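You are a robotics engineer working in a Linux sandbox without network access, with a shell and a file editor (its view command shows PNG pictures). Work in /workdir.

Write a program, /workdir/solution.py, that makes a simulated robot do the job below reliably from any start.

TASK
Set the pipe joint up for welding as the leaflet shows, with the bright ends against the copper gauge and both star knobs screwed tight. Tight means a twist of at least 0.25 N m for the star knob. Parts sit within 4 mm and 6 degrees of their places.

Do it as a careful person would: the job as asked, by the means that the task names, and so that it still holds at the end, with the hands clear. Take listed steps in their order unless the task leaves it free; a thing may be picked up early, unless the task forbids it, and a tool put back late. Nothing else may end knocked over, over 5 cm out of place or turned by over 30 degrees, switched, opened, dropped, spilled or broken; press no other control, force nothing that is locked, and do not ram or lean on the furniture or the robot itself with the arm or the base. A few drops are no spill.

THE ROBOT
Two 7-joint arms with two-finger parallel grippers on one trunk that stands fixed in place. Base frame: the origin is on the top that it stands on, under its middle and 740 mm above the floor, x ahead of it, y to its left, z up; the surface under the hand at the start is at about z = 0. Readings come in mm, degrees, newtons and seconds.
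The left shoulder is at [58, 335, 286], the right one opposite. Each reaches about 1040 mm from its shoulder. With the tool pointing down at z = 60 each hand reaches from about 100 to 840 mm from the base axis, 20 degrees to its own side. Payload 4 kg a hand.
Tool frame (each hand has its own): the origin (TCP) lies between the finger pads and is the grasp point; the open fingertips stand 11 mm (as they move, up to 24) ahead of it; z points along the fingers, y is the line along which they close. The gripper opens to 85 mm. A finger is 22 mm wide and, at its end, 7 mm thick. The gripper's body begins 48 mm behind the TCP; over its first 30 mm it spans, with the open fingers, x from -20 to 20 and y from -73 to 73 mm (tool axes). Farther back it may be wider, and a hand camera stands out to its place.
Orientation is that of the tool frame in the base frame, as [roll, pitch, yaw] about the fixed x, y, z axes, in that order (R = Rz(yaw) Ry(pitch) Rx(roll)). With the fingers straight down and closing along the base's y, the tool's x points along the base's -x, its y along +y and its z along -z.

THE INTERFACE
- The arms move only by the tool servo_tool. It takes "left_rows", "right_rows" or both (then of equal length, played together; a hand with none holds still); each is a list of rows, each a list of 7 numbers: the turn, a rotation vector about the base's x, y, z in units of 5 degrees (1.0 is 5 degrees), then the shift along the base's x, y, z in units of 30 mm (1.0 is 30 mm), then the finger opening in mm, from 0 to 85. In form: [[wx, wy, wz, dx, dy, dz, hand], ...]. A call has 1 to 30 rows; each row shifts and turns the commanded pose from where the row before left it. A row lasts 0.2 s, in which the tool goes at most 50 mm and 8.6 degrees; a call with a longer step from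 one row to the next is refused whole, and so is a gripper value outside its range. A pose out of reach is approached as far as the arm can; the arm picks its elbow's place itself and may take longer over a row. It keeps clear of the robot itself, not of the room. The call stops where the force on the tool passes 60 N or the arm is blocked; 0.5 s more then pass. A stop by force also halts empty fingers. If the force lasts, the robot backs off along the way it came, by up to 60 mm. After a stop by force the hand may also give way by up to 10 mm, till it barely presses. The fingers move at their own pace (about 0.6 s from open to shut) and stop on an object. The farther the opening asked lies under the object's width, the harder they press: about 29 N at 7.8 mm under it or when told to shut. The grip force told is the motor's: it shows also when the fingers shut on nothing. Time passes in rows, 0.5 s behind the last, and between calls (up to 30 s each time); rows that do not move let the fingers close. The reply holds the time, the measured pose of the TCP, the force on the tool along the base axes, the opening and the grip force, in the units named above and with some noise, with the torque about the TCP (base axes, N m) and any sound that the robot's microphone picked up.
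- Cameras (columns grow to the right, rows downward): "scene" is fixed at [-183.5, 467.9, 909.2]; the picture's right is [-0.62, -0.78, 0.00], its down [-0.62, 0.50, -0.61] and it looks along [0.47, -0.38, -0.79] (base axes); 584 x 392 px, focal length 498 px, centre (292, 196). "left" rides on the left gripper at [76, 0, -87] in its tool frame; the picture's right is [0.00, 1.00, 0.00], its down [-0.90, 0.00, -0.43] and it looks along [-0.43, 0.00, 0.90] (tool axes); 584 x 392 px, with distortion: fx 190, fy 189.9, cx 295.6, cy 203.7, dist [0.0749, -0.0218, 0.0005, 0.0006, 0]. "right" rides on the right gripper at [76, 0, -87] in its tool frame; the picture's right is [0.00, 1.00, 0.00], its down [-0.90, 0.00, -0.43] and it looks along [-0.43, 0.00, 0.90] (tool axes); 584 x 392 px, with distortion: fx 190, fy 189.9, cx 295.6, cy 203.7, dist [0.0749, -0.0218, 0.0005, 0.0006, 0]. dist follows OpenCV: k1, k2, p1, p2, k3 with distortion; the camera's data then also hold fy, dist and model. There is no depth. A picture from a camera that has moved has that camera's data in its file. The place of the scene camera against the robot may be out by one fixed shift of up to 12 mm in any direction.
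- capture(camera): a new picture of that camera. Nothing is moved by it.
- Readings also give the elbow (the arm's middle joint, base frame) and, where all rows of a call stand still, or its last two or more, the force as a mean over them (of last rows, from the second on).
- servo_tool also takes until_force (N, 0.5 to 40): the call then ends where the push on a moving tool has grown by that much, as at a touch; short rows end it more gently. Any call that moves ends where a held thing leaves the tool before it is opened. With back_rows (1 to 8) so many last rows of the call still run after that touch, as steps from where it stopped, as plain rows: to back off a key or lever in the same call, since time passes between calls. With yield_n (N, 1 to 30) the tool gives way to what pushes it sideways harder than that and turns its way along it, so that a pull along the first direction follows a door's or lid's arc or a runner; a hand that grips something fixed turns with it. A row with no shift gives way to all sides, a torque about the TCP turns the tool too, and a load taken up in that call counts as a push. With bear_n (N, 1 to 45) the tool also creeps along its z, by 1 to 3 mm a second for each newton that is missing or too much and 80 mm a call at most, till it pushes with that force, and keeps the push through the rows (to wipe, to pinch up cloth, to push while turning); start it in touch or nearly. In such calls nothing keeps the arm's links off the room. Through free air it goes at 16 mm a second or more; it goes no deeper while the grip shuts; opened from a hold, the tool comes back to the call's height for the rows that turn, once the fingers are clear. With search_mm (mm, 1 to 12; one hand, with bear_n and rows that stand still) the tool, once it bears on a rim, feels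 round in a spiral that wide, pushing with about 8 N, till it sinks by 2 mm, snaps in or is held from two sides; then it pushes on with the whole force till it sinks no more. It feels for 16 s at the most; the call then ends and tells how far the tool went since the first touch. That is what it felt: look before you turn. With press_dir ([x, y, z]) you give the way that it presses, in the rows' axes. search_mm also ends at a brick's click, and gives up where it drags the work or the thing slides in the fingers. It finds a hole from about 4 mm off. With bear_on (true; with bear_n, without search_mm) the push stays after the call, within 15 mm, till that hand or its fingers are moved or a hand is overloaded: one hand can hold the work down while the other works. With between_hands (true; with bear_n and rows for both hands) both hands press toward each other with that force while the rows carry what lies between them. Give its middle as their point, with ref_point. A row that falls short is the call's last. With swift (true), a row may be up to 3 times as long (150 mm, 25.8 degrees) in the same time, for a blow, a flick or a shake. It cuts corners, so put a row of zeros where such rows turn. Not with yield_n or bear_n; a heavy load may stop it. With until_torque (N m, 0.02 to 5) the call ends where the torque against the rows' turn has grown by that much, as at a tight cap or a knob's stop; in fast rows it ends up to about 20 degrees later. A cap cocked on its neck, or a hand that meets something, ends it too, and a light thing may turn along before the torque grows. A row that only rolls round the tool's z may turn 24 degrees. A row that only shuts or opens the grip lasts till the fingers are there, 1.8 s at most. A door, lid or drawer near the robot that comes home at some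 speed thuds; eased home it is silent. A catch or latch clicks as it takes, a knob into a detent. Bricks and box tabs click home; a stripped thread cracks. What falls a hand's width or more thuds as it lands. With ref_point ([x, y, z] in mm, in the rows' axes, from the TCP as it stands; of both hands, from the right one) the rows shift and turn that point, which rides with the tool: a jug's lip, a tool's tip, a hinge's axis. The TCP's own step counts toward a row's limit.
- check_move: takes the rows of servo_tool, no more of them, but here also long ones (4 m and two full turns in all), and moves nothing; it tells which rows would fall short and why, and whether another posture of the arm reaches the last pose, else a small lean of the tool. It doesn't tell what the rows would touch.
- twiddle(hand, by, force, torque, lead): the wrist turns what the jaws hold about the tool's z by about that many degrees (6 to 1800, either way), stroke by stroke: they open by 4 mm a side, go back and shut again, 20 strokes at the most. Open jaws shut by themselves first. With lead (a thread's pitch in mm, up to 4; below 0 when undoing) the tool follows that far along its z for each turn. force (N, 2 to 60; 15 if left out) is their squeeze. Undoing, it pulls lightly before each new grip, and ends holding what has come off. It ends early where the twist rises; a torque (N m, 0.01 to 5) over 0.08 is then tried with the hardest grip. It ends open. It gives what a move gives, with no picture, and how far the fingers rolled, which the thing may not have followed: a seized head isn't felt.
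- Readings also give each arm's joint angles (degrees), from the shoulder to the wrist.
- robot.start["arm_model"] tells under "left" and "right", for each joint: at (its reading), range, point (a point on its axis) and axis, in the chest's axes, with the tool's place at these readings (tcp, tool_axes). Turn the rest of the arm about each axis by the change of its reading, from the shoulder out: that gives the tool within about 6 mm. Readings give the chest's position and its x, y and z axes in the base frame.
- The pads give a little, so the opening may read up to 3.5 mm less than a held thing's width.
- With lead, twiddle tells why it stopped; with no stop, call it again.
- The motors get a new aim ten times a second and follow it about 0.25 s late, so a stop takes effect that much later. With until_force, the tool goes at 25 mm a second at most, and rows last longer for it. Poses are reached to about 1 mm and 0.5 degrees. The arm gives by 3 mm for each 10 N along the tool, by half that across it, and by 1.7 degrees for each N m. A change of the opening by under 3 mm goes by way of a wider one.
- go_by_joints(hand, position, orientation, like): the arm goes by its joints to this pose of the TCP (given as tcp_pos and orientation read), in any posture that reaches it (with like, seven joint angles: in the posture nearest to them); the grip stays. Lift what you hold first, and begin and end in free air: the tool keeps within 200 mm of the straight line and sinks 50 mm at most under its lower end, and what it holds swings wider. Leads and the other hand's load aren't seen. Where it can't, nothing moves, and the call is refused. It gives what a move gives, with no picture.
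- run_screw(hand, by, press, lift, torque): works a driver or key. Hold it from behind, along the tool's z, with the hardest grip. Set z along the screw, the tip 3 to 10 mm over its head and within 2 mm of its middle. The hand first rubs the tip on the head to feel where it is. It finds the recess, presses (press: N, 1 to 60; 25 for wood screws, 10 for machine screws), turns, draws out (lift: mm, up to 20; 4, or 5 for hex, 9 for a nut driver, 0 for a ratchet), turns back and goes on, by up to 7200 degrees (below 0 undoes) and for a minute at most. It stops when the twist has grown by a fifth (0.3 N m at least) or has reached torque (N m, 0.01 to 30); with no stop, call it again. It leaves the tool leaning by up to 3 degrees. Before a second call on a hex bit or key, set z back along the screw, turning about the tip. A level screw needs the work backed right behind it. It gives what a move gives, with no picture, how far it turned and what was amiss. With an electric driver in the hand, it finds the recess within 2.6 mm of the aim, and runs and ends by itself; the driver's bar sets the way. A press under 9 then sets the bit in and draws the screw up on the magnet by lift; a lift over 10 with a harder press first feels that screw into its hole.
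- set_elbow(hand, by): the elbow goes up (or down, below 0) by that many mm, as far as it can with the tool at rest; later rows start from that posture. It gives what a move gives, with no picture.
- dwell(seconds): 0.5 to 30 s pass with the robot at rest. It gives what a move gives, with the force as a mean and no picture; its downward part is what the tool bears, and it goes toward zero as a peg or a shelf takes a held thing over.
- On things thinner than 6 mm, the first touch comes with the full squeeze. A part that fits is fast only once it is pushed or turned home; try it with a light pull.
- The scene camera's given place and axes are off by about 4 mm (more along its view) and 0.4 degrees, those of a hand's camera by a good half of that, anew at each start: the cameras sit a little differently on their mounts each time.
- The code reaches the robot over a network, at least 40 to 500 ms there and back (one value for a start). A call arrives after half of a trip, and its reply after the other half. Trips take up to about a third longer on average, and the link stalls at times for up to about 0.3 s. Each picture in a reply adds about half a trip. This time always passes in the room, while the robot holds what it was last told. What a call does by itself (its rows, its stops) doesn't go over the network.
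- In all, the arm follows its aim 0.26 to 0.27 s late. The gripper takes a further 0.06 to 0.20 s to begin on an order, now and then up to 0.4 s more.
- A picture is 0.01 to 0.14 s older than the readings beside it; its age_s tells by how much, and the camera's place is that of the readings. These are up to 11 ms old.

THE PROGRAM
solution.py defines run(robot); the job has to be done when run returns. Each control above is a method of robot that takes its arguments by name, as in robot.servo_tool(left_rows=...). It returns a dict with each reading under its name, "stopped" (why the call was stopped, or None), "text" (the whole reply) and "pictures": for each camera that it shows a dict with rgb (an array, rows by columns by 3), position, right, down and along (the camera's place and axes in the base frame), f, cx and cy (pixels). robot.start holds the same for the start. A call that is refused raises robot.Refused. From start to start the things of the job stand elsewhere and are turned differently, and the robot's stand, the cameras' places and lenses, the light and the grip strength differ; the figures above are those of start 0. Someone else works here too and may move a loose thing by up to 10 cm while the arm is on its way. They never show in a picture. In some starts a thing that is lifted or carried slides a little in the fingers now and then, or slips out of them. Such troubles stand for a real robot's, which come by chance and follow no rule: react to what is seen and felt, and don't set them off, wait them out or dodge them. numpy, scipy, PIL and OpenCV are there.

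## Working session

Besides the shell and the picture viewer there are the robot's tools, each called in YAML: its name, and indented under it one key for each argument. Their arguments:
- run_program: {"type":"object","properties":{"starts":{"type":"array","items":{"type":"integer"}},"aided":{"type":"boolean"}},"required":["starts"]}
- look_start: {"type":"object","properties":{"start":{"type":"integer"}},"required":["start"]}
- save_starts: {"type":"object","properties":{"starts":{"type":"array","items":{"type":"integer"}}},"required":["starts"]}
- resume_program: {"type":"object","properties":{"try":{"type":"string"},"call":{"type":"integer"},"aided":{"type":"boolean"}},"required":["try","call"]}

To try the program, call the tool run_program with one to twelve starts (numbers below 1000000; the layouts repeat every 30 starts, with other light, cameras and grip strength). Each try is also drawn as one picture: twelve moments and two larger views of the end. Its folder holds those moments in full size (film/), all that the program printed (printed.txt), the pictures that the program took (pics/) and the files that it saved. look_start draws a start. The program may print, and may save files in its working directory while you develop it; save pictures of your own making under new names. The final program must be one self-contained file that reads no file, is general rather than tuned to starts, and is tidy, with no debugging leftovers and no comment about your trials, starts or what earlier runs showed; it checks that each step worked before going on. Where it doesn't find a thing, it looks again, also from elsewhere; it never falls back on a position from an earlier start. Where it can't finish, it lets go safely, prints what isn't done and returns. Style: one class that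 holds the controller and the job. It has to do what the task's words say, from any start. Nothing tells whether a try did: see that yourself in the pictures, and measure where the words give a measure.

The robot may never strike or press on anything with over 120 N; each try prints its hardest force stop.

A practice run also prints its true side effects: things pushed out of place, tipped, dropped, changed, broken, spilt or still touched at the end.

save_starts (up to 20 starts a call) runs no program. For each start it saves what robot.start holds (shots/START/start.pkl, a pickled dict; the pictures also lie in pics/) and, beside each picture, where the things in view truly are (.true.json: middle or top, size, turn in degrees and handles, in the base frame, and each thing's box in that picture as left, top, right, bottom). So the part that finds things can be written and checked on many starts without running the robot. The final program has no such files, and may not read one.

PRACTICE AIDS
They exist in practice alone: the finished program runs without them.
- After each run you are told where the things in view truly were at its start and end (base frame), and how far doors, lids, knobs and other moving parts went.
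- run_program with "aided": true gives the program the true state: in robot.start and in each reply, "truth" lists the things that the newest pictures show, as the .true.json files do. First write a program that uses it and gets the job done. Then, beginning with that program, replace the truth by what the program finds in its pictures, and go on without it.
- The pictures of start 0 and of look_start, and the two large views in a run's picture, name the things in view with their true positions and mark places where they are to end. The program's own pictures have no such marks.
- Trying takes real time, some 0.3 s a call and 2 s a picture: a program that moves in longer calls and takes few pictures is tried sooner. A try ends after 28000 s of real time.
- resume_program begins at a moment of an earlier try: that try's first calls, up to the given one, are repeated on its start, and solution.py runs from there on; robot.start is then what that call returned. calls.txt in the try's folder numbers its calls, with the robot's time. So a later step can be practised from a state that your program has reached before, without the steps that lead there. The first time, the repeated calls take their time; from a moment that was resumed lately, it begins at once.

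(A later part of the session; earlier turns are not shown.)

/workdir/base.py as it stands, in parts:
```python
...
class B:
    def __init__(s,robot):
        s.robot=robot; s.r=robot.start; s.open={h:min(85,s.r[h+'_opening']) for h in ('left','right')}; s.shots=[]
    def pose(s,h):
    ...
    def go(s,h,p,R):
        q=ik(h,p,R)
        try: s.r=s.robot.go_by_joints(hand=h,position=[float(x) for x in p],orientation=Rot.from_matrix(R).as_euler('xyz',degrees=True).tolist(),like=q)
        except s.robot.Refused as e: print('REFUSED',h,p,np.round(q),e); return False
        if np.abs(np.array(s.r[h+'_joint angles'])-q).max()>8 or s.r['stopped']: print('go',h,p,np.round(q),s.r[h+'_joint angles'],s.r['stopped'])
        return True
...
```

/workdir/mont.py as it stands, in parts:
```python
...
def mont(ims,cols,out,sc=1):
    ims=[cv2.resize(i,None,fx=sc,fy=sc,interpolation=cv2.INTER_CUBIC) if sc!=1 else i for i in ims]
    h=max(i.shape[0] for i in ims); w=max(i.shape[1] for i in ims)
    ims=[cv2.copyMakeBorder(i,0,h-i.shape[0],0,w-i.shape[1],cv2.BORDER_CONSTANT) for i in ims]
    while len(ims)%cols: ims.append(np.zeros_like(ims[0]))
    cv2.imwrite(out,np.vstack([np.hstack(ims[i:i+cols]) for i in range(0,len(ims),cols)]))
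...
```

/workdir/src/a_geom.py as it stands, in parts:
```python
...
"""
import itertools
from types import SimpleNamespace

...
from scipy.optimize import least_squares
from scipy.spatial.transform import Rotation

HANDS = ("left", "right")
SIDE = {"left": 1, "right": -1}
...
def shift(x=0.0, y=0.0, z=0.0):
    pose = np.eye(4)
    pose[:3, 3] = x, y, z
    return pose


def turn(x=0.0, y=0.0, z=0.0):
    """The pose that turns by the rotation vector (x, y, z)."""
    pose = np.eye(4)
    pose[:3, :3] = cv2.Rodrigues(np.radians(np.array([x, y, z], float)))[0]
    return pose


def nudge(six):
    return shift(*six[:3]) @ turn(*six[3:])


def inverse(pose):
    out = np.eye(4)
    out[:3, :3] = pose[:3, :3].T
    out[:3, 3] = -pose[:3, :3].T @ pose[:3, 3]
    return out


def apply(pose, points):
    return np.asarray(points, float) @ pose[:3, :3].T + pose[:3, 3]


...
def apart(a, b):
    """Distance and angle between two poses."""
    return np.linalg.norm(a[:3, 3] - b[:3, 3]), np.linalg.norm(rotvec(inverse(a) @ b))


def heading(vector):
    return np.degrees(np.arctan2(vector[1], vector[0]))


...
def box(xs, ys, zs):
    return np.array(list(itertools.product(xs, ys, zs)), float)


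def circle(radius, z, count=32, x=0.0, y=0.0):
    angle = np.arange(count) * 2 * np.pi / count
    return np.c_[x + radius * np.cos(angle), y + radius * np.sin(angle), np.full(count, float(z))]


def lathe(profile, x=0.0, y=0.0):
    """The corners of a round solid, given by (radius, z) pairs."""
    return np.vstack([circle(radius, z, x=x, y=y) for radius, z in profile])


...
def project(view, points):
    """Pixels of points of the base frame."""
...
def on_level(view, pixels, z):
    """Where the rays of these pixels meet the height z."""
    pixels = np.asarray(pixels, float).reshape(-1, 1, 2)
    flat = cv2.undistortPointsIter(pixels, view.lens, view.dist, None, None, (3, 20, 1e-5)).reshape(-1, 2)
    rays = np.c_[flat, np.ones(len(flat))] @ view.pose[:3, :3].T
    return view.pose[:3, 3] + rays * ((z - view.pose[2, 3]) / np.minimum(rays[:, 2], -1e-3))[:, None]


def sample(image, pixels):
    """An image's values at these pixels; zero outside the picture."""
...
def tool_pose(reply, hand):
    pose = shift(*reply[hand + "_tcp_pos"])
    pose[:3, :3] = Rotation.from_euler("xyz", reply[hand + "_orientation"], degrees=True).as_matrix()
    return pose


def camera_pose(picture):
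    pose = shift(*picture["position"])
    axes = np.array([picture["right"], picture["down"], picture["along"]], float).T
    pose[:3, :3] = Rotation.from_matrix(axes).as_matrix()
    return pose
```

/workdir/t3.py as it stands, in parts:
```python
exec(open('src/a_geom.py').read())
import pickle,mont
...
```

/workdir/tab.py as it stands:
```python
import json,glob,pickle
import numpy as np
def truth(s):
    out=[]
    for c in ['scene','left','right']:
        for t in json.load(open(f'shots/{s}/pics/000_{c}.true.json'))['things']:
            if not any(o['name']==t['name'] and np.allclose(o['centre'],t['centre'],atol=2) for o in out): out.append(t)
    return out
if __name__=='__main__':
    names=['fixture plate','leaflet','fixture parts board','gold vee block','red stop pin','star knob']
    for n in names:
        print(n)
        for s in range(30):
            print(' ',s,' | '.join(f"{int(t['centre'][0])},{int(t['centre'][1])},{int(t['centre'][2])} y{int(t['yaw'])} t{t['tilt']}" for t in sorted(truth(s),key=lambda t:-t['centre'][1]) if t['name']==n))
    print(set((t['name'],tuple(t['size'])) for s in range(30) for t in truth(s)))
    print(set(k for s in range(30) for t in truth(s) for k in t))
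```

View /workdir/v/m.png

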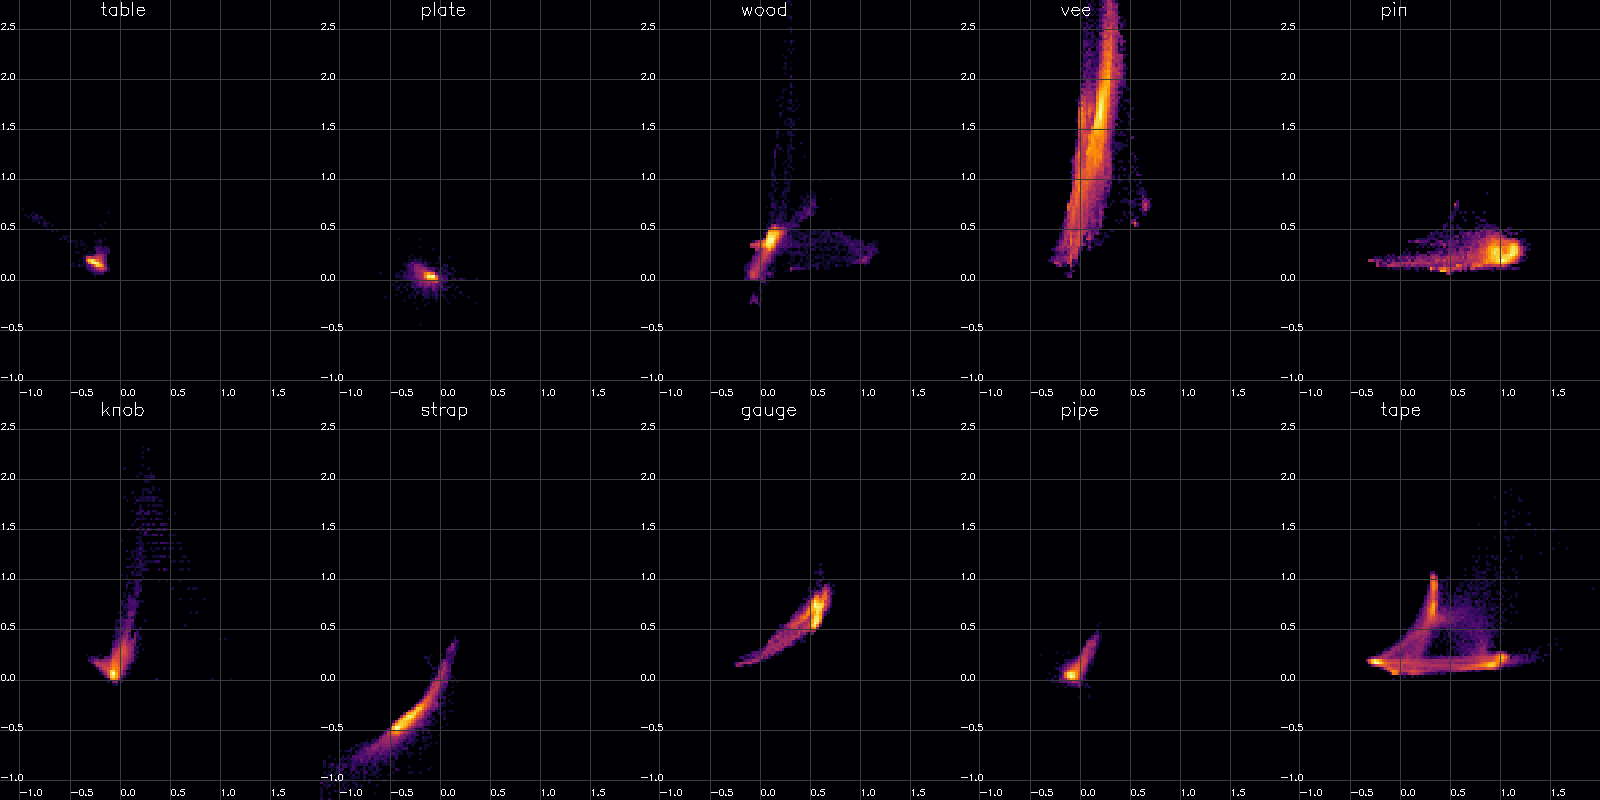

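```bash
cd /workdir; python3 - <<'E'
s=open('src/a_geom.py').read()
s=s.replace('''def circle(radius, z, count=32, x=0.0, y=0.0):
    angle = np.arange(count) * 2 * np.pi / count
    return np.c_[x + radius * np.cos(angle), y + radius * np.sin(angle), np.full(count, float(z))]


def lathe(profile, x=0.0, y=0.0):
    """The corners of a round solid, given by (radius, z) pairs."""
    return np.vstack([circle(radius, z, x=x, y=y) for radius, z in profile])
''','''def circle(radius, z, x=0.0, y=0.0, count=32):
    angle = np.arange(count) * 2 * np.pi / count
    return np.c_[x + radius * np.cos(angle), y + radius * np.sin(angle), np.full(count, float(z))]


def lathe(profile, x=0.0, y=0.0, count=32):
    """The corners of a round solid, given by (radius, z) pairs."""
    return np.vstack([circle(radius, z, x, y, count) for radius, z in profile])


def prism(half_length, section):
    """The corners of a solid that runs along x and has this (y, z) section."""
    return np.array([(x, y, z) for x in (-half_length, half_length) for y, z in section], float)


def fill(corners, spacing):
    """Points on all lines between a solid's corners, about that far apart."""
    lines = [np.linspace(a, b, int(np.linalg.norm(a - b) / spacing) + 2)
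             for a, b in itertools.combinations(corners, 2)]
    points = np.vstack([corners] + lines)
    return points[np.unique(np.round(points / spacing), axis=0, return_index=True)[1]]


def unit(vectors):
    return vectors / np.maximum(np.linalg.norm(vectors, axis=-1, keepdims=True), 1e-9)


def raising(up):
    """The shortest turn that makes this direction point up."""
    axis = np.cross(up, (0, 0, 1))
    angle = np.degrees(np.arctan2(np.linalg.norm(axis), up[2]))
    return turn(*(angle * unit(axis))) if axis.any() else turn(x=angle)
''')
s=s.replace('import itertools\n','import functools\nimport itertools\n').replace('from scipy.spatial.transform','from scipy.spatial import ConvexHull\nfrom scipy.spatial.transform')
open('src/a_geom.py','w').write(s)
E
cat > src/b_models.py <<'E'


# ---------------------------------------------------------------- the fixture and its parts

PLATE_TOP = 30.0
BOARD_TOP = 9.0
PLATE = box((-75, 105), (-150, 150), (-PLATE_TOP, 0))
HOLES = box((-50, 0, 50), range(-125, 126, 50), (0,))
HOLE_RADIUS = 8.0
FITTINGS = [box((-20, 20), (-6, 6), (0, 14))] + [
    lathe([(radius, 0), (radius, top)], x, y)
    for y in (-50, 50) for radius, x, top in ((4, 45, 90), (11, 85, 60), (4, 85, 75))]
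THREAD_PITCH = 1.25
KNOB_TORQUE = 0.4
KNOB_HOME = 72.7


def ring_mark(bright, dark, facing):
    """A round edge on a part's surface: a circle on its bright side, one on its dark side."""
    return SimpleNamespace(points=(bright + dark) / 2, inward=bright - dark,
                           facing=np.broadcast_to(np.array(facing, float), bright.shape))


def peg(x=0.0):
    return lathe([(6, -16), (7.5, -14.5), (7.5, 0)], x)


def make_kind(name, solids, grips, ups, twins, places, entry, marks=(), is_round=False):
    """One kind of part.

    solids: (convex solid, colour) pairs; grips: (point, yaw, width, depth of the fingertips);
    ups: the directions of its own frame that can point up at rest; twins: the turns that leave
    it alike; places: where it belongs on the plate; entry: how far it sinks into its place.
    """
    corners = np.vstack([solid for solid, _ in solids])
    body = np.vstack([solid for solid, colour in solids if colour == solids[0][1]])
    return SimpleNamespace(name=name, solids=solids, colour=solids[0][1], marks=marks, grips=grips,
                           ups=unit(np.array(ups, float)), twins=twins, places=places, entry=entry,
                           is_round=is_round, corners=corners, middle=(body.min(0) + body.max(0)) / 2)


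ALL_ROUND = [turn(z=yaw) for yaw in range(0, 360, 15)]
END_FOR_END = [np.eye(4), turn(z=180)]

VEE = make_kind(
    "vee block",
    [(prism(35, [(0, 0), (25 * s, 0), (25 * s, 30), (21 * s, 30), (0, 9)]), "gold") for s in (1, -1)]
    + [(peg(x), "grey") for x in (-25, 25)],
    grips=[((x, 0, 17), 0, 50, 10) for x in (0, 17, 22)] + [((0, y, 14), 90, 70, 9) for y in (0, 14)],
    ups=[(0, 0, 1), (0, 0.64, 0.77), (0, 1, 0), (1, 0, 0), (0, 0, -1)], twins=END_FOR_END,
    places=[shift(y=y) @ turn(z=90) for y in (50, -50)], entry=16)
PIN = make_kind(
    "stop pin", [(lathe([(12, 0), (12, 40), (8.8, 46)]), "red"), (peg(), "grey")],
    grips=[((0, 0, 28), 0, 24, 8)], ups=[(0, 0, 1), (1, 0, 0), (0, 0, -1)], twins=ALL_ROUND,
    places=[shift(y=y) for y in (125, -125)], entry=16, is_round=True)
GAUGE = make_kind(
    "gauge", [(box((-15, 15), (-1.5, 1.5), (0, 95)), "copper")],
    grips=[((0, 0, 82), 0, 3, 11), ((0, 0, 82), 90, 30, 11)], ups=[(0, 0, 1), (0, 1, 0)],
    twins=END_FOR_END + [shift(z=95) @ turn(x=180), shift(z=95) @ turn(y=180)], places=[np.eye(4)], entry=14)
PIPE = make_kind(
    "pipe", [(lathe([(21, -55), (21, 53), (18.5, 55)]), "grey")],
    marks=[ring_mark(circle(21, 37.5), circle(21, 36.5), circle(1, 0))],
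    grips=[((0, 0, z), 0, 42, 6) for z in (0, -16, -22)], ups=[(1, 0, 0), (0, 0, 1), (0, 0, -1)],
    twins=ALL_ROUND, places=[shift(0, 57 * s, 39.2) @ turn(x=90 * s) for s in (1, -1)], entry=31, is_round=True)
STRAP = make_kind(
    "clamp strap", [(box((-56, 56), (-12, 12), (0, 12)), "blue")],
    marks=[ring_mark(circle(5.3, z, x), circle(4.3, z, x), (0, 0, z - 6)) for x in (4, 44) for z in (0, 12)],
    grips=[((-4, 0, 6), 0, 24, depth) for depth in (8, 3.5)], ups=[(0, 0, 1), (0, 1, 0)],
    twins=[np.eye(4), shift(z=12) @ turn(x=180)], places=[shift(41, y, 60.7) for y in (50, -50)], entry=29)
KNOB = make_kind(
    "star knob", [(lathe([(17.5, 6), (18.7, 8), (18.7, 20), (17.5, 22)]), "grey"), (lathe([(9, 0), (9, 6)]), "grey")],
    marks=[ring_mark(circle(a, 22), circle(b, 22), (0, 0, 1)) for a, b in ((4.4, 3.4), (5.4, 6.4))],
    grips=[((0, 0, 14), 0, 38, 8)], ups=[(0, 0, 1), (0.57, 0, 0.82), (1, 0, 0), (0, 0, -1)], twins=ALL_ROUND,
    places=[shift(45, y, 80.5) for y in (50, -50)], entry=9, is_round=True)
LEAFLET_ORDER = (VEE, PIN, GAUGE, PIPE, STRAP, KNOB)


def middle_of(kind, pose):
    return apply(pose, kind.middle)


def levelled(kind, pose):
    """Of all the poses that a round part seems to have, the one with its y axis level."""
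    if not kind.is_round:
        return pose
    return pose @ turn(z=heading(pose[2, :2]))


def misplaced(kind, pose, goal):
    """How far, in mm and degrees, a part is from a goal, allowing for its symmetry."""
    distance = np.linalg.norm(middle_of(kind, pose) - middle_of(kind, goal))
    if kind.is_round:
        return distance, np.degrees(np.arccos(np.clip(pose[:3, 2] @ goal[:3, 2], -1, 1)))
    return distance, min(apart(pose @ twin, goal)[1] for twin in kind.twins)


# ---------------------------------------------------------------- the robot

UPPER_ARM, FOREARM, WRIST_TO_TCP = 420.8, 314.4, 309.4
SHOULDER = {hand: np.array([60.0, 330.0 * SIDE[hand], 286.0]) for hand in HANDS}
JOINT_LIMITS = np.array([165, 115, 175, 142, 160, 113, 155])
POLE_RADIUS = 35.0


def fingertip(opening):
    """How far the fingertips stand ahead of the TCP; they swing forward as they close."""
    return np.sqrt(57.15 ** 2 - (opening / 2 - 4.9) ** 2) - 32.4


def hand_solids(opening):
    """The hand as convex solids in the tool frame; the last two are its camera and the wrist's bulge."""
    y, z = opening / 2, fingertip(opening)
    finger = [prism(11, [(y, z), (y + 7, z), (y + 7, z - 40), (y, z - 40)]),
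              prism(10.5, [(y + 7, z - 7), (y + 13, z - 10), (y + 14, z - 40), (y + 7, z - 40)]),
              prism(14, [(y, z - 38), (y + 14, z - 35), (y + 31, z - 47), (y + 31, z - 58), (y, z - 52)]),
              prism(14, [(y + 31, z - 50), (y + 15, z - 55), (45, -100), (72, -95)]),
              prism(20, [(y, z - 42), (y + 15, z - 42), (24, -85), (4, -85)])]
    return finger + [solid * (1, -1, 1) for solid in finger] + [
        lathe([(28, -66), (44, -80), (46, -200)], count=8),
        box((30, 95), (-18, 18), (-72, -125)), box((0, 80), (-48, 48), (-140, -180))]


@functools.lru_cache(maxsize=None)
def hand_points(width, opening):
    """Points all over the hand as it closes from an opening to a width."""
    wide, narrow = hand_solids(opening), hand_solids(width)
    return np.vstack([fill(solid, 6) for solid in wide[:10] + narrow[:1] + narrow[5:6]]
                     + [fill(solid, 16) for solid in wide[10:]])


def arm_frames(hand, joints):
    """Elbow, wrist and tool pose for these joint angles."""
    spin = SIDE[hand]
    frame = shift(*SHOULDER[hand]) @ turn(z=-spin * joints[0])
    frames = []
    for bend, twist, length in zip(joints[1::2], joints[2::2], (UPPER_ARM, FOREARM, WRIST_TO_TCP)):
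        frame = frame @ turn(y=bend) @ turn(z=spin * twist) @ shift(z=length)
        frames.append(frame)
    return frames[0][:3, 3], frames[1][:3, 3], frames[2] @ turn(z=180)


def posture(hand, tool):
    """Joint angles that reach a tool pose with the elbow straight up, or None."""
    reach = tool[:3, 3] - WRIST_TO_TCP * tool[:3, 2] - SHOULDER[hand]
    cosine = (reach @ reach - UPPER_ARM ** 2 - FOREARM ** 2) / (2 * UPPER_ARM * FOREARM)
    if not -1 < cosine < 0.94 or np.hypot(*reach[:2]) < 120:
        return None
    elbow = np.arccos(cosine)
    shoulder = np.arctan2(np.hypot(*reach[:2]), reach[2]) - np.arctan2(
        FOREARM * np.sin(elbow), UPPER_ARM + FOREARM * cosine)
    azimuth, spin = heading(reach), SIDE[hand]
    wrist = (turn(z=azimuth) @ turn(y=np.degrees(shoulder + elbow))).T @ tool @ turn(z=180)
    bend = np.degrees(np.arccos(np.clip(wrist[2, 2], -1, 1)))
    joints = np.array([-spin * azimuth, np.degrees(shoulder), 0, np.degrees(elbow),
                       spin * heading(wrist[:2, 2]), bend, spin * heading((-wrist[2, 0], wrist[2, 1]))])
    return joints if bend > 12 and (np.abs(joints) < JOINT_LIMITS).all() else None


def strain(joints):
    """A cost that grows as a posture nears the ends of the joints or a stretched elbow or wrist."""
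    over = np.array([abs(joints[6]) - 100, abs(joints[4]) - 80, 3 * (joints[3] - 132), 1.5 * (45 - joints[3]),
                     2 * (25 - joints[5]), abs(joints[0]) - 90])
    return float(((np.maximum(over, 0) / 30) ** 2).sum())


def arm_balls(hand, joints):
    """The arm as balls: their centres and radii."""
    elbow, wrist, tool = arm_frames(hand, joints)
    on_hand = apply(tool, [(0, 0, -5), (0, 38, -65), (0, -38, -65), (0, 0, -125), (70, 0, -95), (35, 0, -160)])
    centres = np.vstack([np.linspace(SHOULDER[hand], elbow, 8), np.linspace(elbow, wrist, 7)[1:],
                         np.linspace(wrist, apply(tool, (0, 0, -180)), 4)[1:], on_hand])
    return centres, np.r_[np.full(17, 55.0), 45, 40, 40, 48, 32, 55]


def gap_between(first, second):
    distance = np.linalg.norm(first[0][:, None] - second[0][None], axis=2)
    return (distance - first[1][:, None] - second[1][None]).min()
E
cat > src/c_vision.py <<'E'


# ---------------------------------------------------------------- colours and masks

TABLE_TINT = np.array([0.825, 1.0, 0.875])


def table_pixels(rgb):
    colours = rgb.reshape(-1, 3).astype(float) + 4
    green = np.log(colours[:, 1] / np.sqrt(colours[:, 0] * colours[:, 2]))
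    return colours[(green > 0.1) & (green < 0.25) & (colours[:, 1] > np.maximum(colours[:, 0] * 1.08, 60))]


def colour_maps(rgb, gains):
    """For each colour, how much every pixel is of it (0 to 1); "bright" is a log brightness."""
    def above(value, limit, width):
        return np.clip(0.5 + (value - limit) / (2 * width), 0, 1)

    smooth = cv2.GaussianBlur(rgb, (0, 0), 0.7)
    burnt = above(smooth.min(2), 225, 20)[..., None]
    logs = np.log(smooth * (gains + (1 - gains) * burnt) + 5).astype(np.float32)
    warm, yellow = logs[..., 0] - logs[..., 1], logs[..., 1] - logs[..., 2]
    gold, red, green = yellow - 1.3 * np.abs(warm), warm - 1.2 * yellow, 0.8 * warm - 0.6 * yellow
    return {
        "gold": above(gold, 0.4, 0.12),
        "red": above(red, 0.25, 0.15) * above(warm, 0.3, 0.1),
        "copper": above(warm, 0.4, 0.08) * above(-red, -0.18, 0.1) * above(-gold, -0.25, 0.1),
        "blue": above(-yellow - 0.5 * warm, 0.25, 0.1) * above(-yellow, 0.08, 0.08),
        "grey": above(green, -0.11, 0.04) * above(-np.hypot(warm, yellow), -0.21, 0.07),
        "table": above(-np.hypot(warm + 0.17, yellow - 0.12), -0.1, 0.02),
        "wood": above(-np.hypot(1.4 * (warm - 0.18), yellow - 0.36), -0.18, 0.02),
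        "bright": 1.5 * np.log(rgb.mean(2) + 10).astype(np.float32)}


def silhouette(view, solids, grow=0):
    """A mask of convex solids of the base frame."""
    mask = np.zeros(view.rgb.shape[:2], np.uint8)
    for solid in solids:
        ahead = solid[(solid - view.pose[:3, 3]) @ view.pose[:3, 2] > 12]
        if len(ahead) > 2:
            cv2.fillConvexPoly(mask, cv2.convexHull(np.round(project(view, ahead) * 8).astype(np.int32)), 1, shift=3)
    return cv2.dilate(mask, disc(grow)) > 0


def disc(radius):
    return cv2.getStructuringElement(cv2.MORPH_ELLIPSE, (2 * radius + 1, 2 * radius + 1))


def robot_solids(readings, camera):
    """What of the robot can stand in a camera's view."""
    ball = lathe([(0.5, -0.9), (1, -0.3), (1, 0.3), (0.5, 0.9)], count=8)
    solids = []
    for hand in HANDS:
        own = hand == camera
        shapes = hand_solids(readings[hand + "_opening"])
        solids += [apply(tool_pose(readings, hand), solid) for solid in (shapes[:-2] if own else shapes)]
        centres = arm_balls(hand, readings[hand + "_joint angles"])[0][:10 if own else 17]
        solids += [np.vstack([a + 55 * ball, b + 55 * ball]) for a, b in zip(centres, centres[1:])]
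        solids.append(lathe([(48, 0), (48, 286)], *SHOULDER[hand][:2], count=16))
    return solids


def visible(view, points):
    return sample(view.free, project(view, points)) > 0.99


def patches(mask, least):
    """The mask without its patches of fewer pixels than that."""
    _, labels, stats, _ = cv2.connectedComponentsWithStats(mask.astype(np.uint8), connectivity=4)
    return (stats[:, cv2.CC_STAT_AREA] >= least)[labels] & mask


# ---------------------------------------------------------------- finding the plate

def dark_spots(view):
    """The places at the plate's height where a view shows a dark spot of a hole's size."""
    grid = np.stack(np.meshgrid(np.arange(0, 950, 2.0), np.arange(-900, 800, 2.0), PLATE_TOP, indexing="ij"), -1)[:, :, 0]
    pixels = project(view, grid)
    bright = cv2.GaussianBlur(sample(view.colours["bright"], pixels), (0, 0), 1.0)
    rim = disc(7) - np.pad(disc(6), 1)
    contrast = cv2.erode(bright, rim) - cv2.dilate(bright, disc(1))
    on_grey = cv2.filter2D(sample(view.colours["grey"] * view.free, pixels), -1, rim / rim.sum()) > 0.6
    return grid[(contrast > 0.35) & (contrast == cv2.dilate(contrast, disc(8))) & on_grey]


def guess_plate(views):
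    """The plate's pose from the grid of its holes, or None."""
    face = box(np.linspace(-68, 98, 9), np.linspace(-143, 143, 13), (0,))
    best, best_score = None, 7
    for view in views:
        spots = dark_spots(view)
        for a, b in itertools.permutations(spots, 2):
            if abs(np.linalg.norm(b - a) - 50) > 3:
                continue
            frame = shift(*a) @ turn(z=heading(b - a) - 90)
            local = apply(inverse(frame), spots)
            for hole in HOLES:
                distance = np.linalg.norm((local + hole)[:, None] - HOLES[None], axis=2)
                matched = (distance.min(0) < 5).sum()
                if matched <= best_score:
                    continue
                pose = frame @ shift(*-hole)
                points = apply(pose, face)
                foreign = (1 - sample(view.colours["grey"], project(view, points))) * visible(view, points)
                score = matched - 30 * foreign.mean() - 0.1 * np.minimum(distance.min(0), 5).mean()
                if score > best_score:
                    best, best_score = pose, score
    return best


def measure_holes(view, plate):
    """The holes that a view shows whole, and the pixels of their middles."""
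    patch = np.stack(np.meshgrid(np.arange(-20, 20.1, 0.5), np.arange(-20, 20.1, 0.5), 0, indexing="ij"), -1)[:, :, 0]
    grey = view.rgb.mean(2)
    holes, pixels = [], []
    for hole in HOLES:
        where = project(view, apply(plate, hole + patch))
        shade = sample(grey, where)
        labels = ndimage.label(shade < (np.median(shade) + np.percentile(shade, 5)) / 2)[0]
        near = labels[28:53, 28:53]
        if not near.any():
            continue
        spot = labels == np.bincount(near[near > 0]).argmax()
        middle = patch[spot].mean(0)
        distance = np.linalg.norm(patch - middle, axis=2)
        whole = sample(view.free, where)[distance < HOLE_RADIUS + 2].min() > 0.99
        if whole and distance[spot].max() < HOLE_RADIUS + 1 and distance[~spot].min() > HOLE_RADIUS - 1.5:
            holes.append(hole)
            pixels.append(project(view, apply(plate, hole + middle)))
    return np.reshape(holes, (-1, 3)), np.reshape(pixels, (-1, 2))


# ---------------------------------------------------------------- finding the parts

def outline(kind, pose, view):
    """The edges that a part should show: (colour, points of the part, outward normals in the picture)."""
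    def seen(points):
        return project(view, apply(pose, points))

    def normals_of(points, tangents, inward):
        along = unit(seen(points + 0.05 * unit(tangents)) - seen(points))
        normals = np.c_[along[:, 1], -along[:, 0]]
        return normals * np.where((normals * inward).sum(1) > 0, -1, 1)[:, None]

    rims = [solid[cv2.convexHull(seen(solid).astype(np.float32), returnPoints=False).ravel()]
            for solid, _ in kind.solids]
    rims = [np.vstack([rim, rim[:1]]) for rim in rims]
    polygons = [seen(rim) for rim in rims]
    edges = []
    for index, (rim, polygon) in enumerate(zip(rims, polygons)):
        length = np.r_[0, np.cumsum(np.linalg.norm(np.diff(polygon, axis=0), axis=1) + 1e-6)]
        count = int(np.clip(length[-1] / 2.5, 16, 110))
        stations = (np.arange(count) + 0.5) * length[-1] / count
        side = np.searchsorted(length, stations) - 1
        tangents = rim[side + 1] - rim[side]
        points = rim[side] + tangents * ((stations - length[side]) / np.diff(length)[side])[:, None]
        normals = normals_of(points, tangents, polygon[:-1].mean(0) - seen(points))
        beyond = seen(points) + 1.5 * normals
        bare = np.ones(count, bool)
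        for other in polygons[:index] + polygons[index + 1:]:
            sides, offsets = np.diff(other, axis=0), beyond[:, None] - other[:-1]
            cross = sides[:, 0] * offsets[..., 1] - sides[:, 1] * offsets[..., 0]
            bare &= (cross.min(1) < 0) & (cross.max(1) > 0)
        edges.append((kind.solids[index][1], points[bare], normals[bare]))
    eye = apply(inverse(pose), view.pose[:3, 3])
    for mark in kind.marks:
        shown = (unit(eye - mark.points) * unit(mark.facing)).sum(1) > 0.3
        tangents = np.roll(mark.points, 1, 0) - np.roll(mark.points, -1, 0)
        normals = normals_of(mark.points, tangents, seen(mark.points + mark.inward) - seen(mark.points))
        edges.append(("bright", mark.points[shown], normals[shown]))
    clear = [visible(view, apply(pose, points)) for _, points, _ in edges]
    return [(colour, points[keep], normals[keep]) for (colour, points, normals), keep in zip(edges, clear) if keep.any()]


def probe_edges(view, colour, pixels, normals, reach):
    """Along each normal, where the colour ends: the offset, how sure that is, and the colour's step there."""
    offsets = np.arange(-2 * reach - 5, 2 * reach + 6) / 2
    where = pixels[:, None] + offsets[None, :, None] * normals[:, None]
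    shade, rgb = sample(view.colours[colour], where), sample(view.rgb, where)
    step = np.clip(ndimage.correlate1d(shade, np.array([1, 1, 1, 0, 0, 0, -1, -1, -1]) / 3, axis=1), 0, 1)
    slope = np.linalg.norm(np.roll(rgb, 1, 1) - np.roll(rgb, -1, 1), axis=2)
    strength = (step + 0.12 * (colour != "bright")) * (np.minimum(slope, 25) + 5 if reach > 3 else slope)
    strength *= (sample(view.free, where) > 0.99) * np.exp(-0.5 * (offsets / reach) ** 2) * (np.abs(offsets) <= reach)
    rows, peak = np.arange(len(pixels)), np.clip(strength.argmax(1), 2, len(offsets) - 3)
    sure = np.minimum(strength[rows, peak] / 12, 1)
    peak += np.stack([slope[rows, peak + k] for k in (-1, 0, 1)]).argmax(0) - 1
    before, at, after = (slope[rows, peak + k] for k in (-1, 0, 1))
    fraction = np.clip(0.5 * (after - before) / np.maximum(2 * at - before - after, 1e-3), -0.5, 0.5)
    return offsets[peak] + fraction / 2, sure, step[rows, peak]


def fit(kind, pose, views, spread, axes=None, reaches=(10, 10, 6, 4, 2, 2, 2)):
    """Moves a part until its edges lie on those of the pictures.

    spread: how far it may shift along and turn about the three axes (those of the base, if none are given).
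    """
    pivot = shift(*middle_of(kind, pose))
    if axes is not None:
        pivot[:3, :3] = axes[:3, :3]
    local, spread, six = inverse(pivot) @ pose, np.array(spread, float), np.zeros(6)
    for reach in reaches:
        now = pivot @ nudge(six) @ local
        varied = [pivot @ nudge(six + 0.05 * step) @ local for step in np.eye(6)]
        slopes, gaps, weights = [np.zeros((0, 6))], [np.zeros(0)], [np.zeros(0)]
        for view in views:
            for colour, points, normals in outline(kind, now, view):
                pixels = project(view, np.stack([apply(each, points) for each in [now] + varied]))
                offset, sure, _ = probe_edges(view, colour, pixels[0], normals, reach)
                slopes.append(((pixels[1:] - pixels[0]) * normals).sum(2).T / 0.05)
                gaps.append(offset)
                weights.append(sure * (1.0 if colour in (kind.colour, "bright") else 0.3))
        slopes, gaps, weights = np.vstack(slopes), np.concatenate(gaps), np.concatenate(weights)
        change = np.zeros(6)
        for scale in (0.6 * reach, 0.3 * reach, 0.2 * reach):
            trust = weights / (1 + ((gaps - slopes @ change) / scale) ** 2)
            change = np.linalg.solve(slopes.T * trust @ slopes + np.diag(spread ** -2),
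                                     slopes.T @ (trust * gaps) - six / spread ** 2)
        six += change
    return pivot @ nudge(six) @ local


def agreement(kind, pose, views):
    """How well (0 to 1) the pictures bear a pose out; views that hardly show the part do not count."""
    scores = []
    for view in views:
        body, details = [], []
        for colour, points, normals in outline(kind, pose, view):
            offset, sure, step = probe_edges(view, colour, project(view, apply(pose, points)), normals, 2)
            hit = np.minimum(step / 0.4 + 0.4 * sure * (colour == "grey"), 1) * np.exp(-0.5 * (offset / 1.1) ** 4)
            (body if colour == kind.colour else details).extend(hit)
        if len(body) >= 10:
            detail = np.mean(details) if len(details) >= 5 else 0.5
            scores.append(np.mean(body) if kind is GAUGE else 0.75 * np.mean(body) + 0.25 * detail)
    scores = sorted(scores, reverse=True)[:max(2, len(scores) - 1)]
    return float(np.mean(scores)) if scores else 0.0


def blobs(kind, view):
    """Patches of the part's colour and about its size: their masks and middle pixels."""
    mask = ((view.colours[kind.colour] > 0.5) & (view.free > 0)).astype(np.uint8)
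    if kind.colour == "grey":
        mask = cv2.morphologyEx(mask, cv2.MORPH_OPEN, disc(2))
    count, labels, stats, middles = cv2.connectedComponentsWithStats(cv2.morphologyEx(mask, cv2.MORPH_CLOSE, disc(1)))
    extent = np.sort(np.ptp(kind.solids[0][0], axis=0))
    for index in range(1, count):
        area = stats[index, cv2.CC_STAT_AREA]
        if area >= 25:
            ball = on_level(view, middles[index], 30) + 10 * np.vstack([np.eye(3), -np.eye(3), circle(1, 0, count=8)])
            size = area * 260 / max(cv2.contourArea(cv2.convexHull(project(view, ball).astype(np.float32))), 1e-3)
            if 0.25 * extent[1] * extent[2] < size < 3.5 * extent[1] * extent[2]:
                yield labels == index, middles[index]


def rest_poses(kind, view, mask, pixel):
    """For each way that the part can lie, the poses that best cover a patch of one view."""
    solids = [solid for solid, colour in kind.solids if colour == kind.colour]
    poses = []
    for up in kind.ups:
        laid = raising(up) @ shift(*-kind.middle)
        spot = on_level(view, pixel, BOARD_TOP - apply(laid, kind.corners)[:, 2].min())[0]
        covers = []
        for yaw in (0,) if kind.is_round and abs(up[2]) > 0.99 else range(0, 180, 15):
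            pose = shift(*spot) @ turn(z=yaw)
            for end in END_FOR_END:
                drawn = silhouette(view, [apply(pose @ end @ laid, solid) for solid in solids])
                covers.append((np.count_nonzero(drawn & mask) / np.count_nonzero(drawn | mask), pose @ end @ laid))
        cover, pose = max(covers, key=lambda pair: pair[0])
        if cover > 0.4:
            poses.append(pose)
            turned = shift(*spot) @ turn(z=180) @ shift(*-spot) @ pose
            if misplaced(kind, turned, pose)[1] > 20:
                poses.append(turned)
    return poses


def nearest_views(views, point, count=4):
    shown = [view for view in views if visible(view, point + box((-8, 8), (-8, 8), (0,))).any()]
    return sorted(shown, key=lambda view: np.linalg.norm(view.pose[:3, 3] - point))[:count]


def search(kind, views, wanted):
    """All parts of a kind in these views, at spots for which wanted(spot) holds, the surest first."""
    found = []
    for view in views:
        for mask, pixel in blobs(kind, view):
            spot = on_level(view, pixel, 30)[0]
            if not wanted(spot) or any(part.score > 0.7 and part.tries > 1 and np.linalg.norm(
                    project(view, middle_of(kind, part.pose)) - pixel) < 12 for part in found):
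                continue
            others = [view] + [other for other in nearest_views(views, spot) if other is not view][:3]
            fits = [fit(kind, pose, others, (15, 15, 15, 4, 4, 15)) for pose in rest_poses(kind, view, mask, pixel)]
            fits = [pose for pose in fits if -8 < apply(pose, kind.corners)[:, 2].min() < 115]
            if not fits:
                continue
            part = max((SimpleNamespace(kind=kind, pose=levelled(kind, pose), tries=1, score=agreement(
                kind, pose, nearest_views(views, middle_of(kind, pose)))) for pose in fits), key=lambda part: part.score)
            same = [other for other in found if misplaced(kind, other.pose, part.pose)[0] < 24]
            found = [other for other in found if all(other is not twin for twin in same)]
            found.append(max(same + [part], key=lambda part: part.score))
            found[-1].tries = 1 + sum(other.tries for other in same)
    return sorted(found, key=lambda part: -part.score)
E
cat > lib.py <<'E'
for f in ('a_geom','b_models','c_vision'): exec(open(f'src/{f}.py').read())
import pickle,mont,time
from tab import truth
np.set_printoptions(suppress=True,precision=2,linewidth=170)
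def mkview(cam,p,readings,gains=None,mount=np.eye(4)):
    rgb=p['rgb'].astype(np.float32)
    if gains is None:
        t=np.median(table_pixels(rgb),0); gains=TABLE_TINT*t[1]/t
    v=SimpleNamespace(camera=cam,rgb=rgb,pose=camera_pose(p)@mount,lens=np.array([[p['f'],0,p['cx']],[0,p.get('fy',p['f']),p['cy']],[0,0,1]]),dist=np.array(p.get('dist',np.zeros(5)),float))
    v.colours=colour_maps(rgb,gains)
    v.free=(~silhouette(v,robot_solids(readings,cam),2)).astype(np.float32)
    return v
def draw(v,parts=(),mask=True):
    im=v.rgb[:,:,::-1].astype(np.uint8).copy()
    if mask: cv2.drawContours(im,cv2.findContours((v.free>0).astype(np.uint8),cv2.RETR_LIST,cv2.CHAIN_APPROX_NONE)[0],-1,(255,0,255))
    for k,pose in parts:
        for c,P,n in outline(k,pose,v):
            for u in np.round(project(v,apply(pose,P))).astype(int):
                if 0<=u[0]<584 and 0<=u[1]<392: im[u[1],u[0]]=(255,255,0)
    return im
E
cat > t4.py <<'E'
from lib import *
for s in range(30):
    d=pickle.load(open(f'shots/{s}/start.pkl','rb')); t0=time.time()
    V=[mkview(c,p,d) for c,p in d['pictures'].items()]
    P=guess_plate(V); t=[t for t in truth(s) if t['name']=='fixture plate'][0]
    print(s,[len(dark_spots(v)) for v in V],None if P is None else (apply(P,(15,0,0))[:2]-t['centre'][:2],round(heading(P[:2,0])-t['yaw']-90,1)),round(time.time()-t0,1), [(np.round(d[h+'_tcp_pos']).astype(int).tolist(),int(d[h+'_elbow'][1]),round(apart(arm_frames(h,d[h+'_joint angles'])[2],tool_pose(d,h))[0])) for h in HANDS])
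S=pickle.load(open('runs/007_start1/shots.pkl','rb'))
ims=[draw(mkview(*list(s['pictures'].items())[0],s)) for s in S if s['tag'] in ('vee above','gauge above')]
for s in (1,9):
    d=pickle.load(open(f'shots/{s}/start.pkl','rb')); ims+=[draw(mkview(c,d['pictures'][c],d)) for c in ('scene','right')]
mont.mont(ims,3,'v/m.png')
E
python3 t4.py
```

```text
0 [20, 24, 26] (array([-2.,  3.]), np.float64(0.0)) 0.4 [([480, 255, 318], 396, 10), ([360, -109, 362], -315, 4)]
1 [33, 24, 26] (array([0., 3.]), np.float64(0.0)) 0.3 [([427, 170, 315], 392, 13), ([417, -194, 348], -367, 10)]
2 [14, 22, 22] (array([0., 3.]), np.float64(0.0)) 0.3 [([444, 314, 290], 486, 15), ([372, -56, 319], -273, 2)]
3 [22, 26, 15] (array([-2., -3.]), np.float64(0.0)) 0.3 [([540, 60, 293], 257, 5), ([383, -254, 362], -487, 15)]
4 [33, 16, 18] (array([-6., 17.]), np.float64(0.0)) 0.3 [([434, 152, 289], 350, 9), ([497, -221, 271], -423, 12)]
5 [29, 22, 22] (array([-2., -3.]), np.float64(0.0)) 0.3 [([368, 79, 347], 294, 4), ([436, -325, 281], -551, 18)]
6 [12, 21, 22] (array([-6.,  3.]), np.float64(0.0)) 0.3 [([466, 279, 261], 543, 16), ([446, -110, 323], -315, 7)]
7 [9, 21, 8] (array([4., 1.]), np.float64(0.0)) 0.3 [([536, 90, 268], 298, 8), ([475, -264, 301], -464, 15)]
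8 [25, 23, 22] (array([2., 1.]), np.float64(0.0)) 0.3 [([440, 132, 270], 331, 8), ([425, -176, 298], -360, 10)]
9 [22, 23, 25] (array([-2.72, -2.36]), np.float64(0.0)) 0.3 [([452, -87, 269], 140, 1), ([404, -585, 325], -380, 5)]
10 [26, 22, 21] (array([-4.,  3.]), np.float64(0.0)) 0.3 [([443, 125, 333], 313, 6), ([413, -202, 344], -415, 15)]
11 [24, 19, 14] (array([-2., -1.]), np.float64(0.0)) 0.3 [([456, 296, 328], 457, 15), ([432, -157, 329], -351, 9)]
12 [28, 24, 31] (array([4., 5.]), np.float64(0.0)) 0.4 [([456, 59, 368], 259, 3), ([367, -277, 340], -509, 15)]
13 [29, 24, 19] (array([-8.,  5.]), np.float64(0.0)) 0.4 [([430, 161, 322], 346, 9), ([428, -168, 320], -356, 9)]
14 [14, 22, 26] (array([-30.,  -1.]), np.float64(-180.0)) 0.3 [([453, 77, 347], 278, 5), ([455, -297, 347], -485, 16)]
15 [10, 23, 22] (array([-34.,  -1.]), np.float64(-180.0)) 0.3 [([481, 253, 318], 394, 10), ([444, -120, 287], -324, 8)]
16 [21, 25, 22] (array([ 6., -7.]), np.float64(0.0)) 0.3 [([409, 211, 303], 459, 17), ([410, -208, 353], -416, 15)]
17 [32, 22, 22] (array([-10.,   3.]), np.float64(0.0)) 0.4 [([435, 149, 310], 341, 8), ([494, -226, 304], -409, 12)]
18 [34, 23, 17] (array([-2., -1.]), np.float64(0.0)) 0.4 [([448, 399, 313], 586, 16), ([375, -25, 269], -242, 2)]
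19 [15, 25, 19] (array([ 0., -1.]), np.float64(0.0)) 0.4 [([470, 274, 282], 456, 14), ([431, -161, 365], -337, 7)]
20 [23, 22, 24] (array([ 2., -7.]), np.float64(0.0)) 0.4 [([342, 158, 354], 327, 4), ([449, -101, 320], -302, 6)]
21 [9, 24, 18] (array([-2.,  1.]), np.float64(0.0)) 0.4 [([367, 277, 323], 532, 14), ([360, -109, 353], -310, 4)]
22 [16, 25, 21] (array([-2.,  3.]), np.float64(0.0)) 0.3 [([470, 273, 276], 459, 14), ([357, -119, 368], -320, 6)]
23 [18, 27, 14] (array([-2., -1.]), np.float64(0.0)) 0.3 [([445, 380, 267], 556, 17), ([376, 16, 332], -216, 2)]
24 [12, 21, 27] (array([0., 1.]), np.float64(0.0)) 0.3 [([486, 394, 352], 305, 7), ([374, -37, 298], -257, 2)]
25 [28, 21, 17] (array([-32.,   3.]), np.float64(-180.0)) 0.3 [([414, 200, 291], 337, 6), ([432, -157, 312], -349, 9)]
26 [29, 26, 25] (array([-12.,   1.]), np.float64(0.0)) 0.3 [([395, 373, 329], 587, 14), ([374, -40, 329], -263, 2)]
27 [23, 21, 24] (array([-2.,  7.]), np.float64(0.0)) 0.3 [([460, 9, 368], 221, 2), ([380, -388, 317], -604, 14)]
28 [30, 23, 19] (array([ 0., -1.]), np.float64(0.0)) 0.3 [([447, 451, 333], 329, 6), ([373, -49, 359], -264, 2)]
29 [22, 21, 24] (array([4., 1.]), np.float64(0.0)) 0.3 [([442, 379, 296], 242, 14), ([375, -32, 305], -252, 2)]
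```

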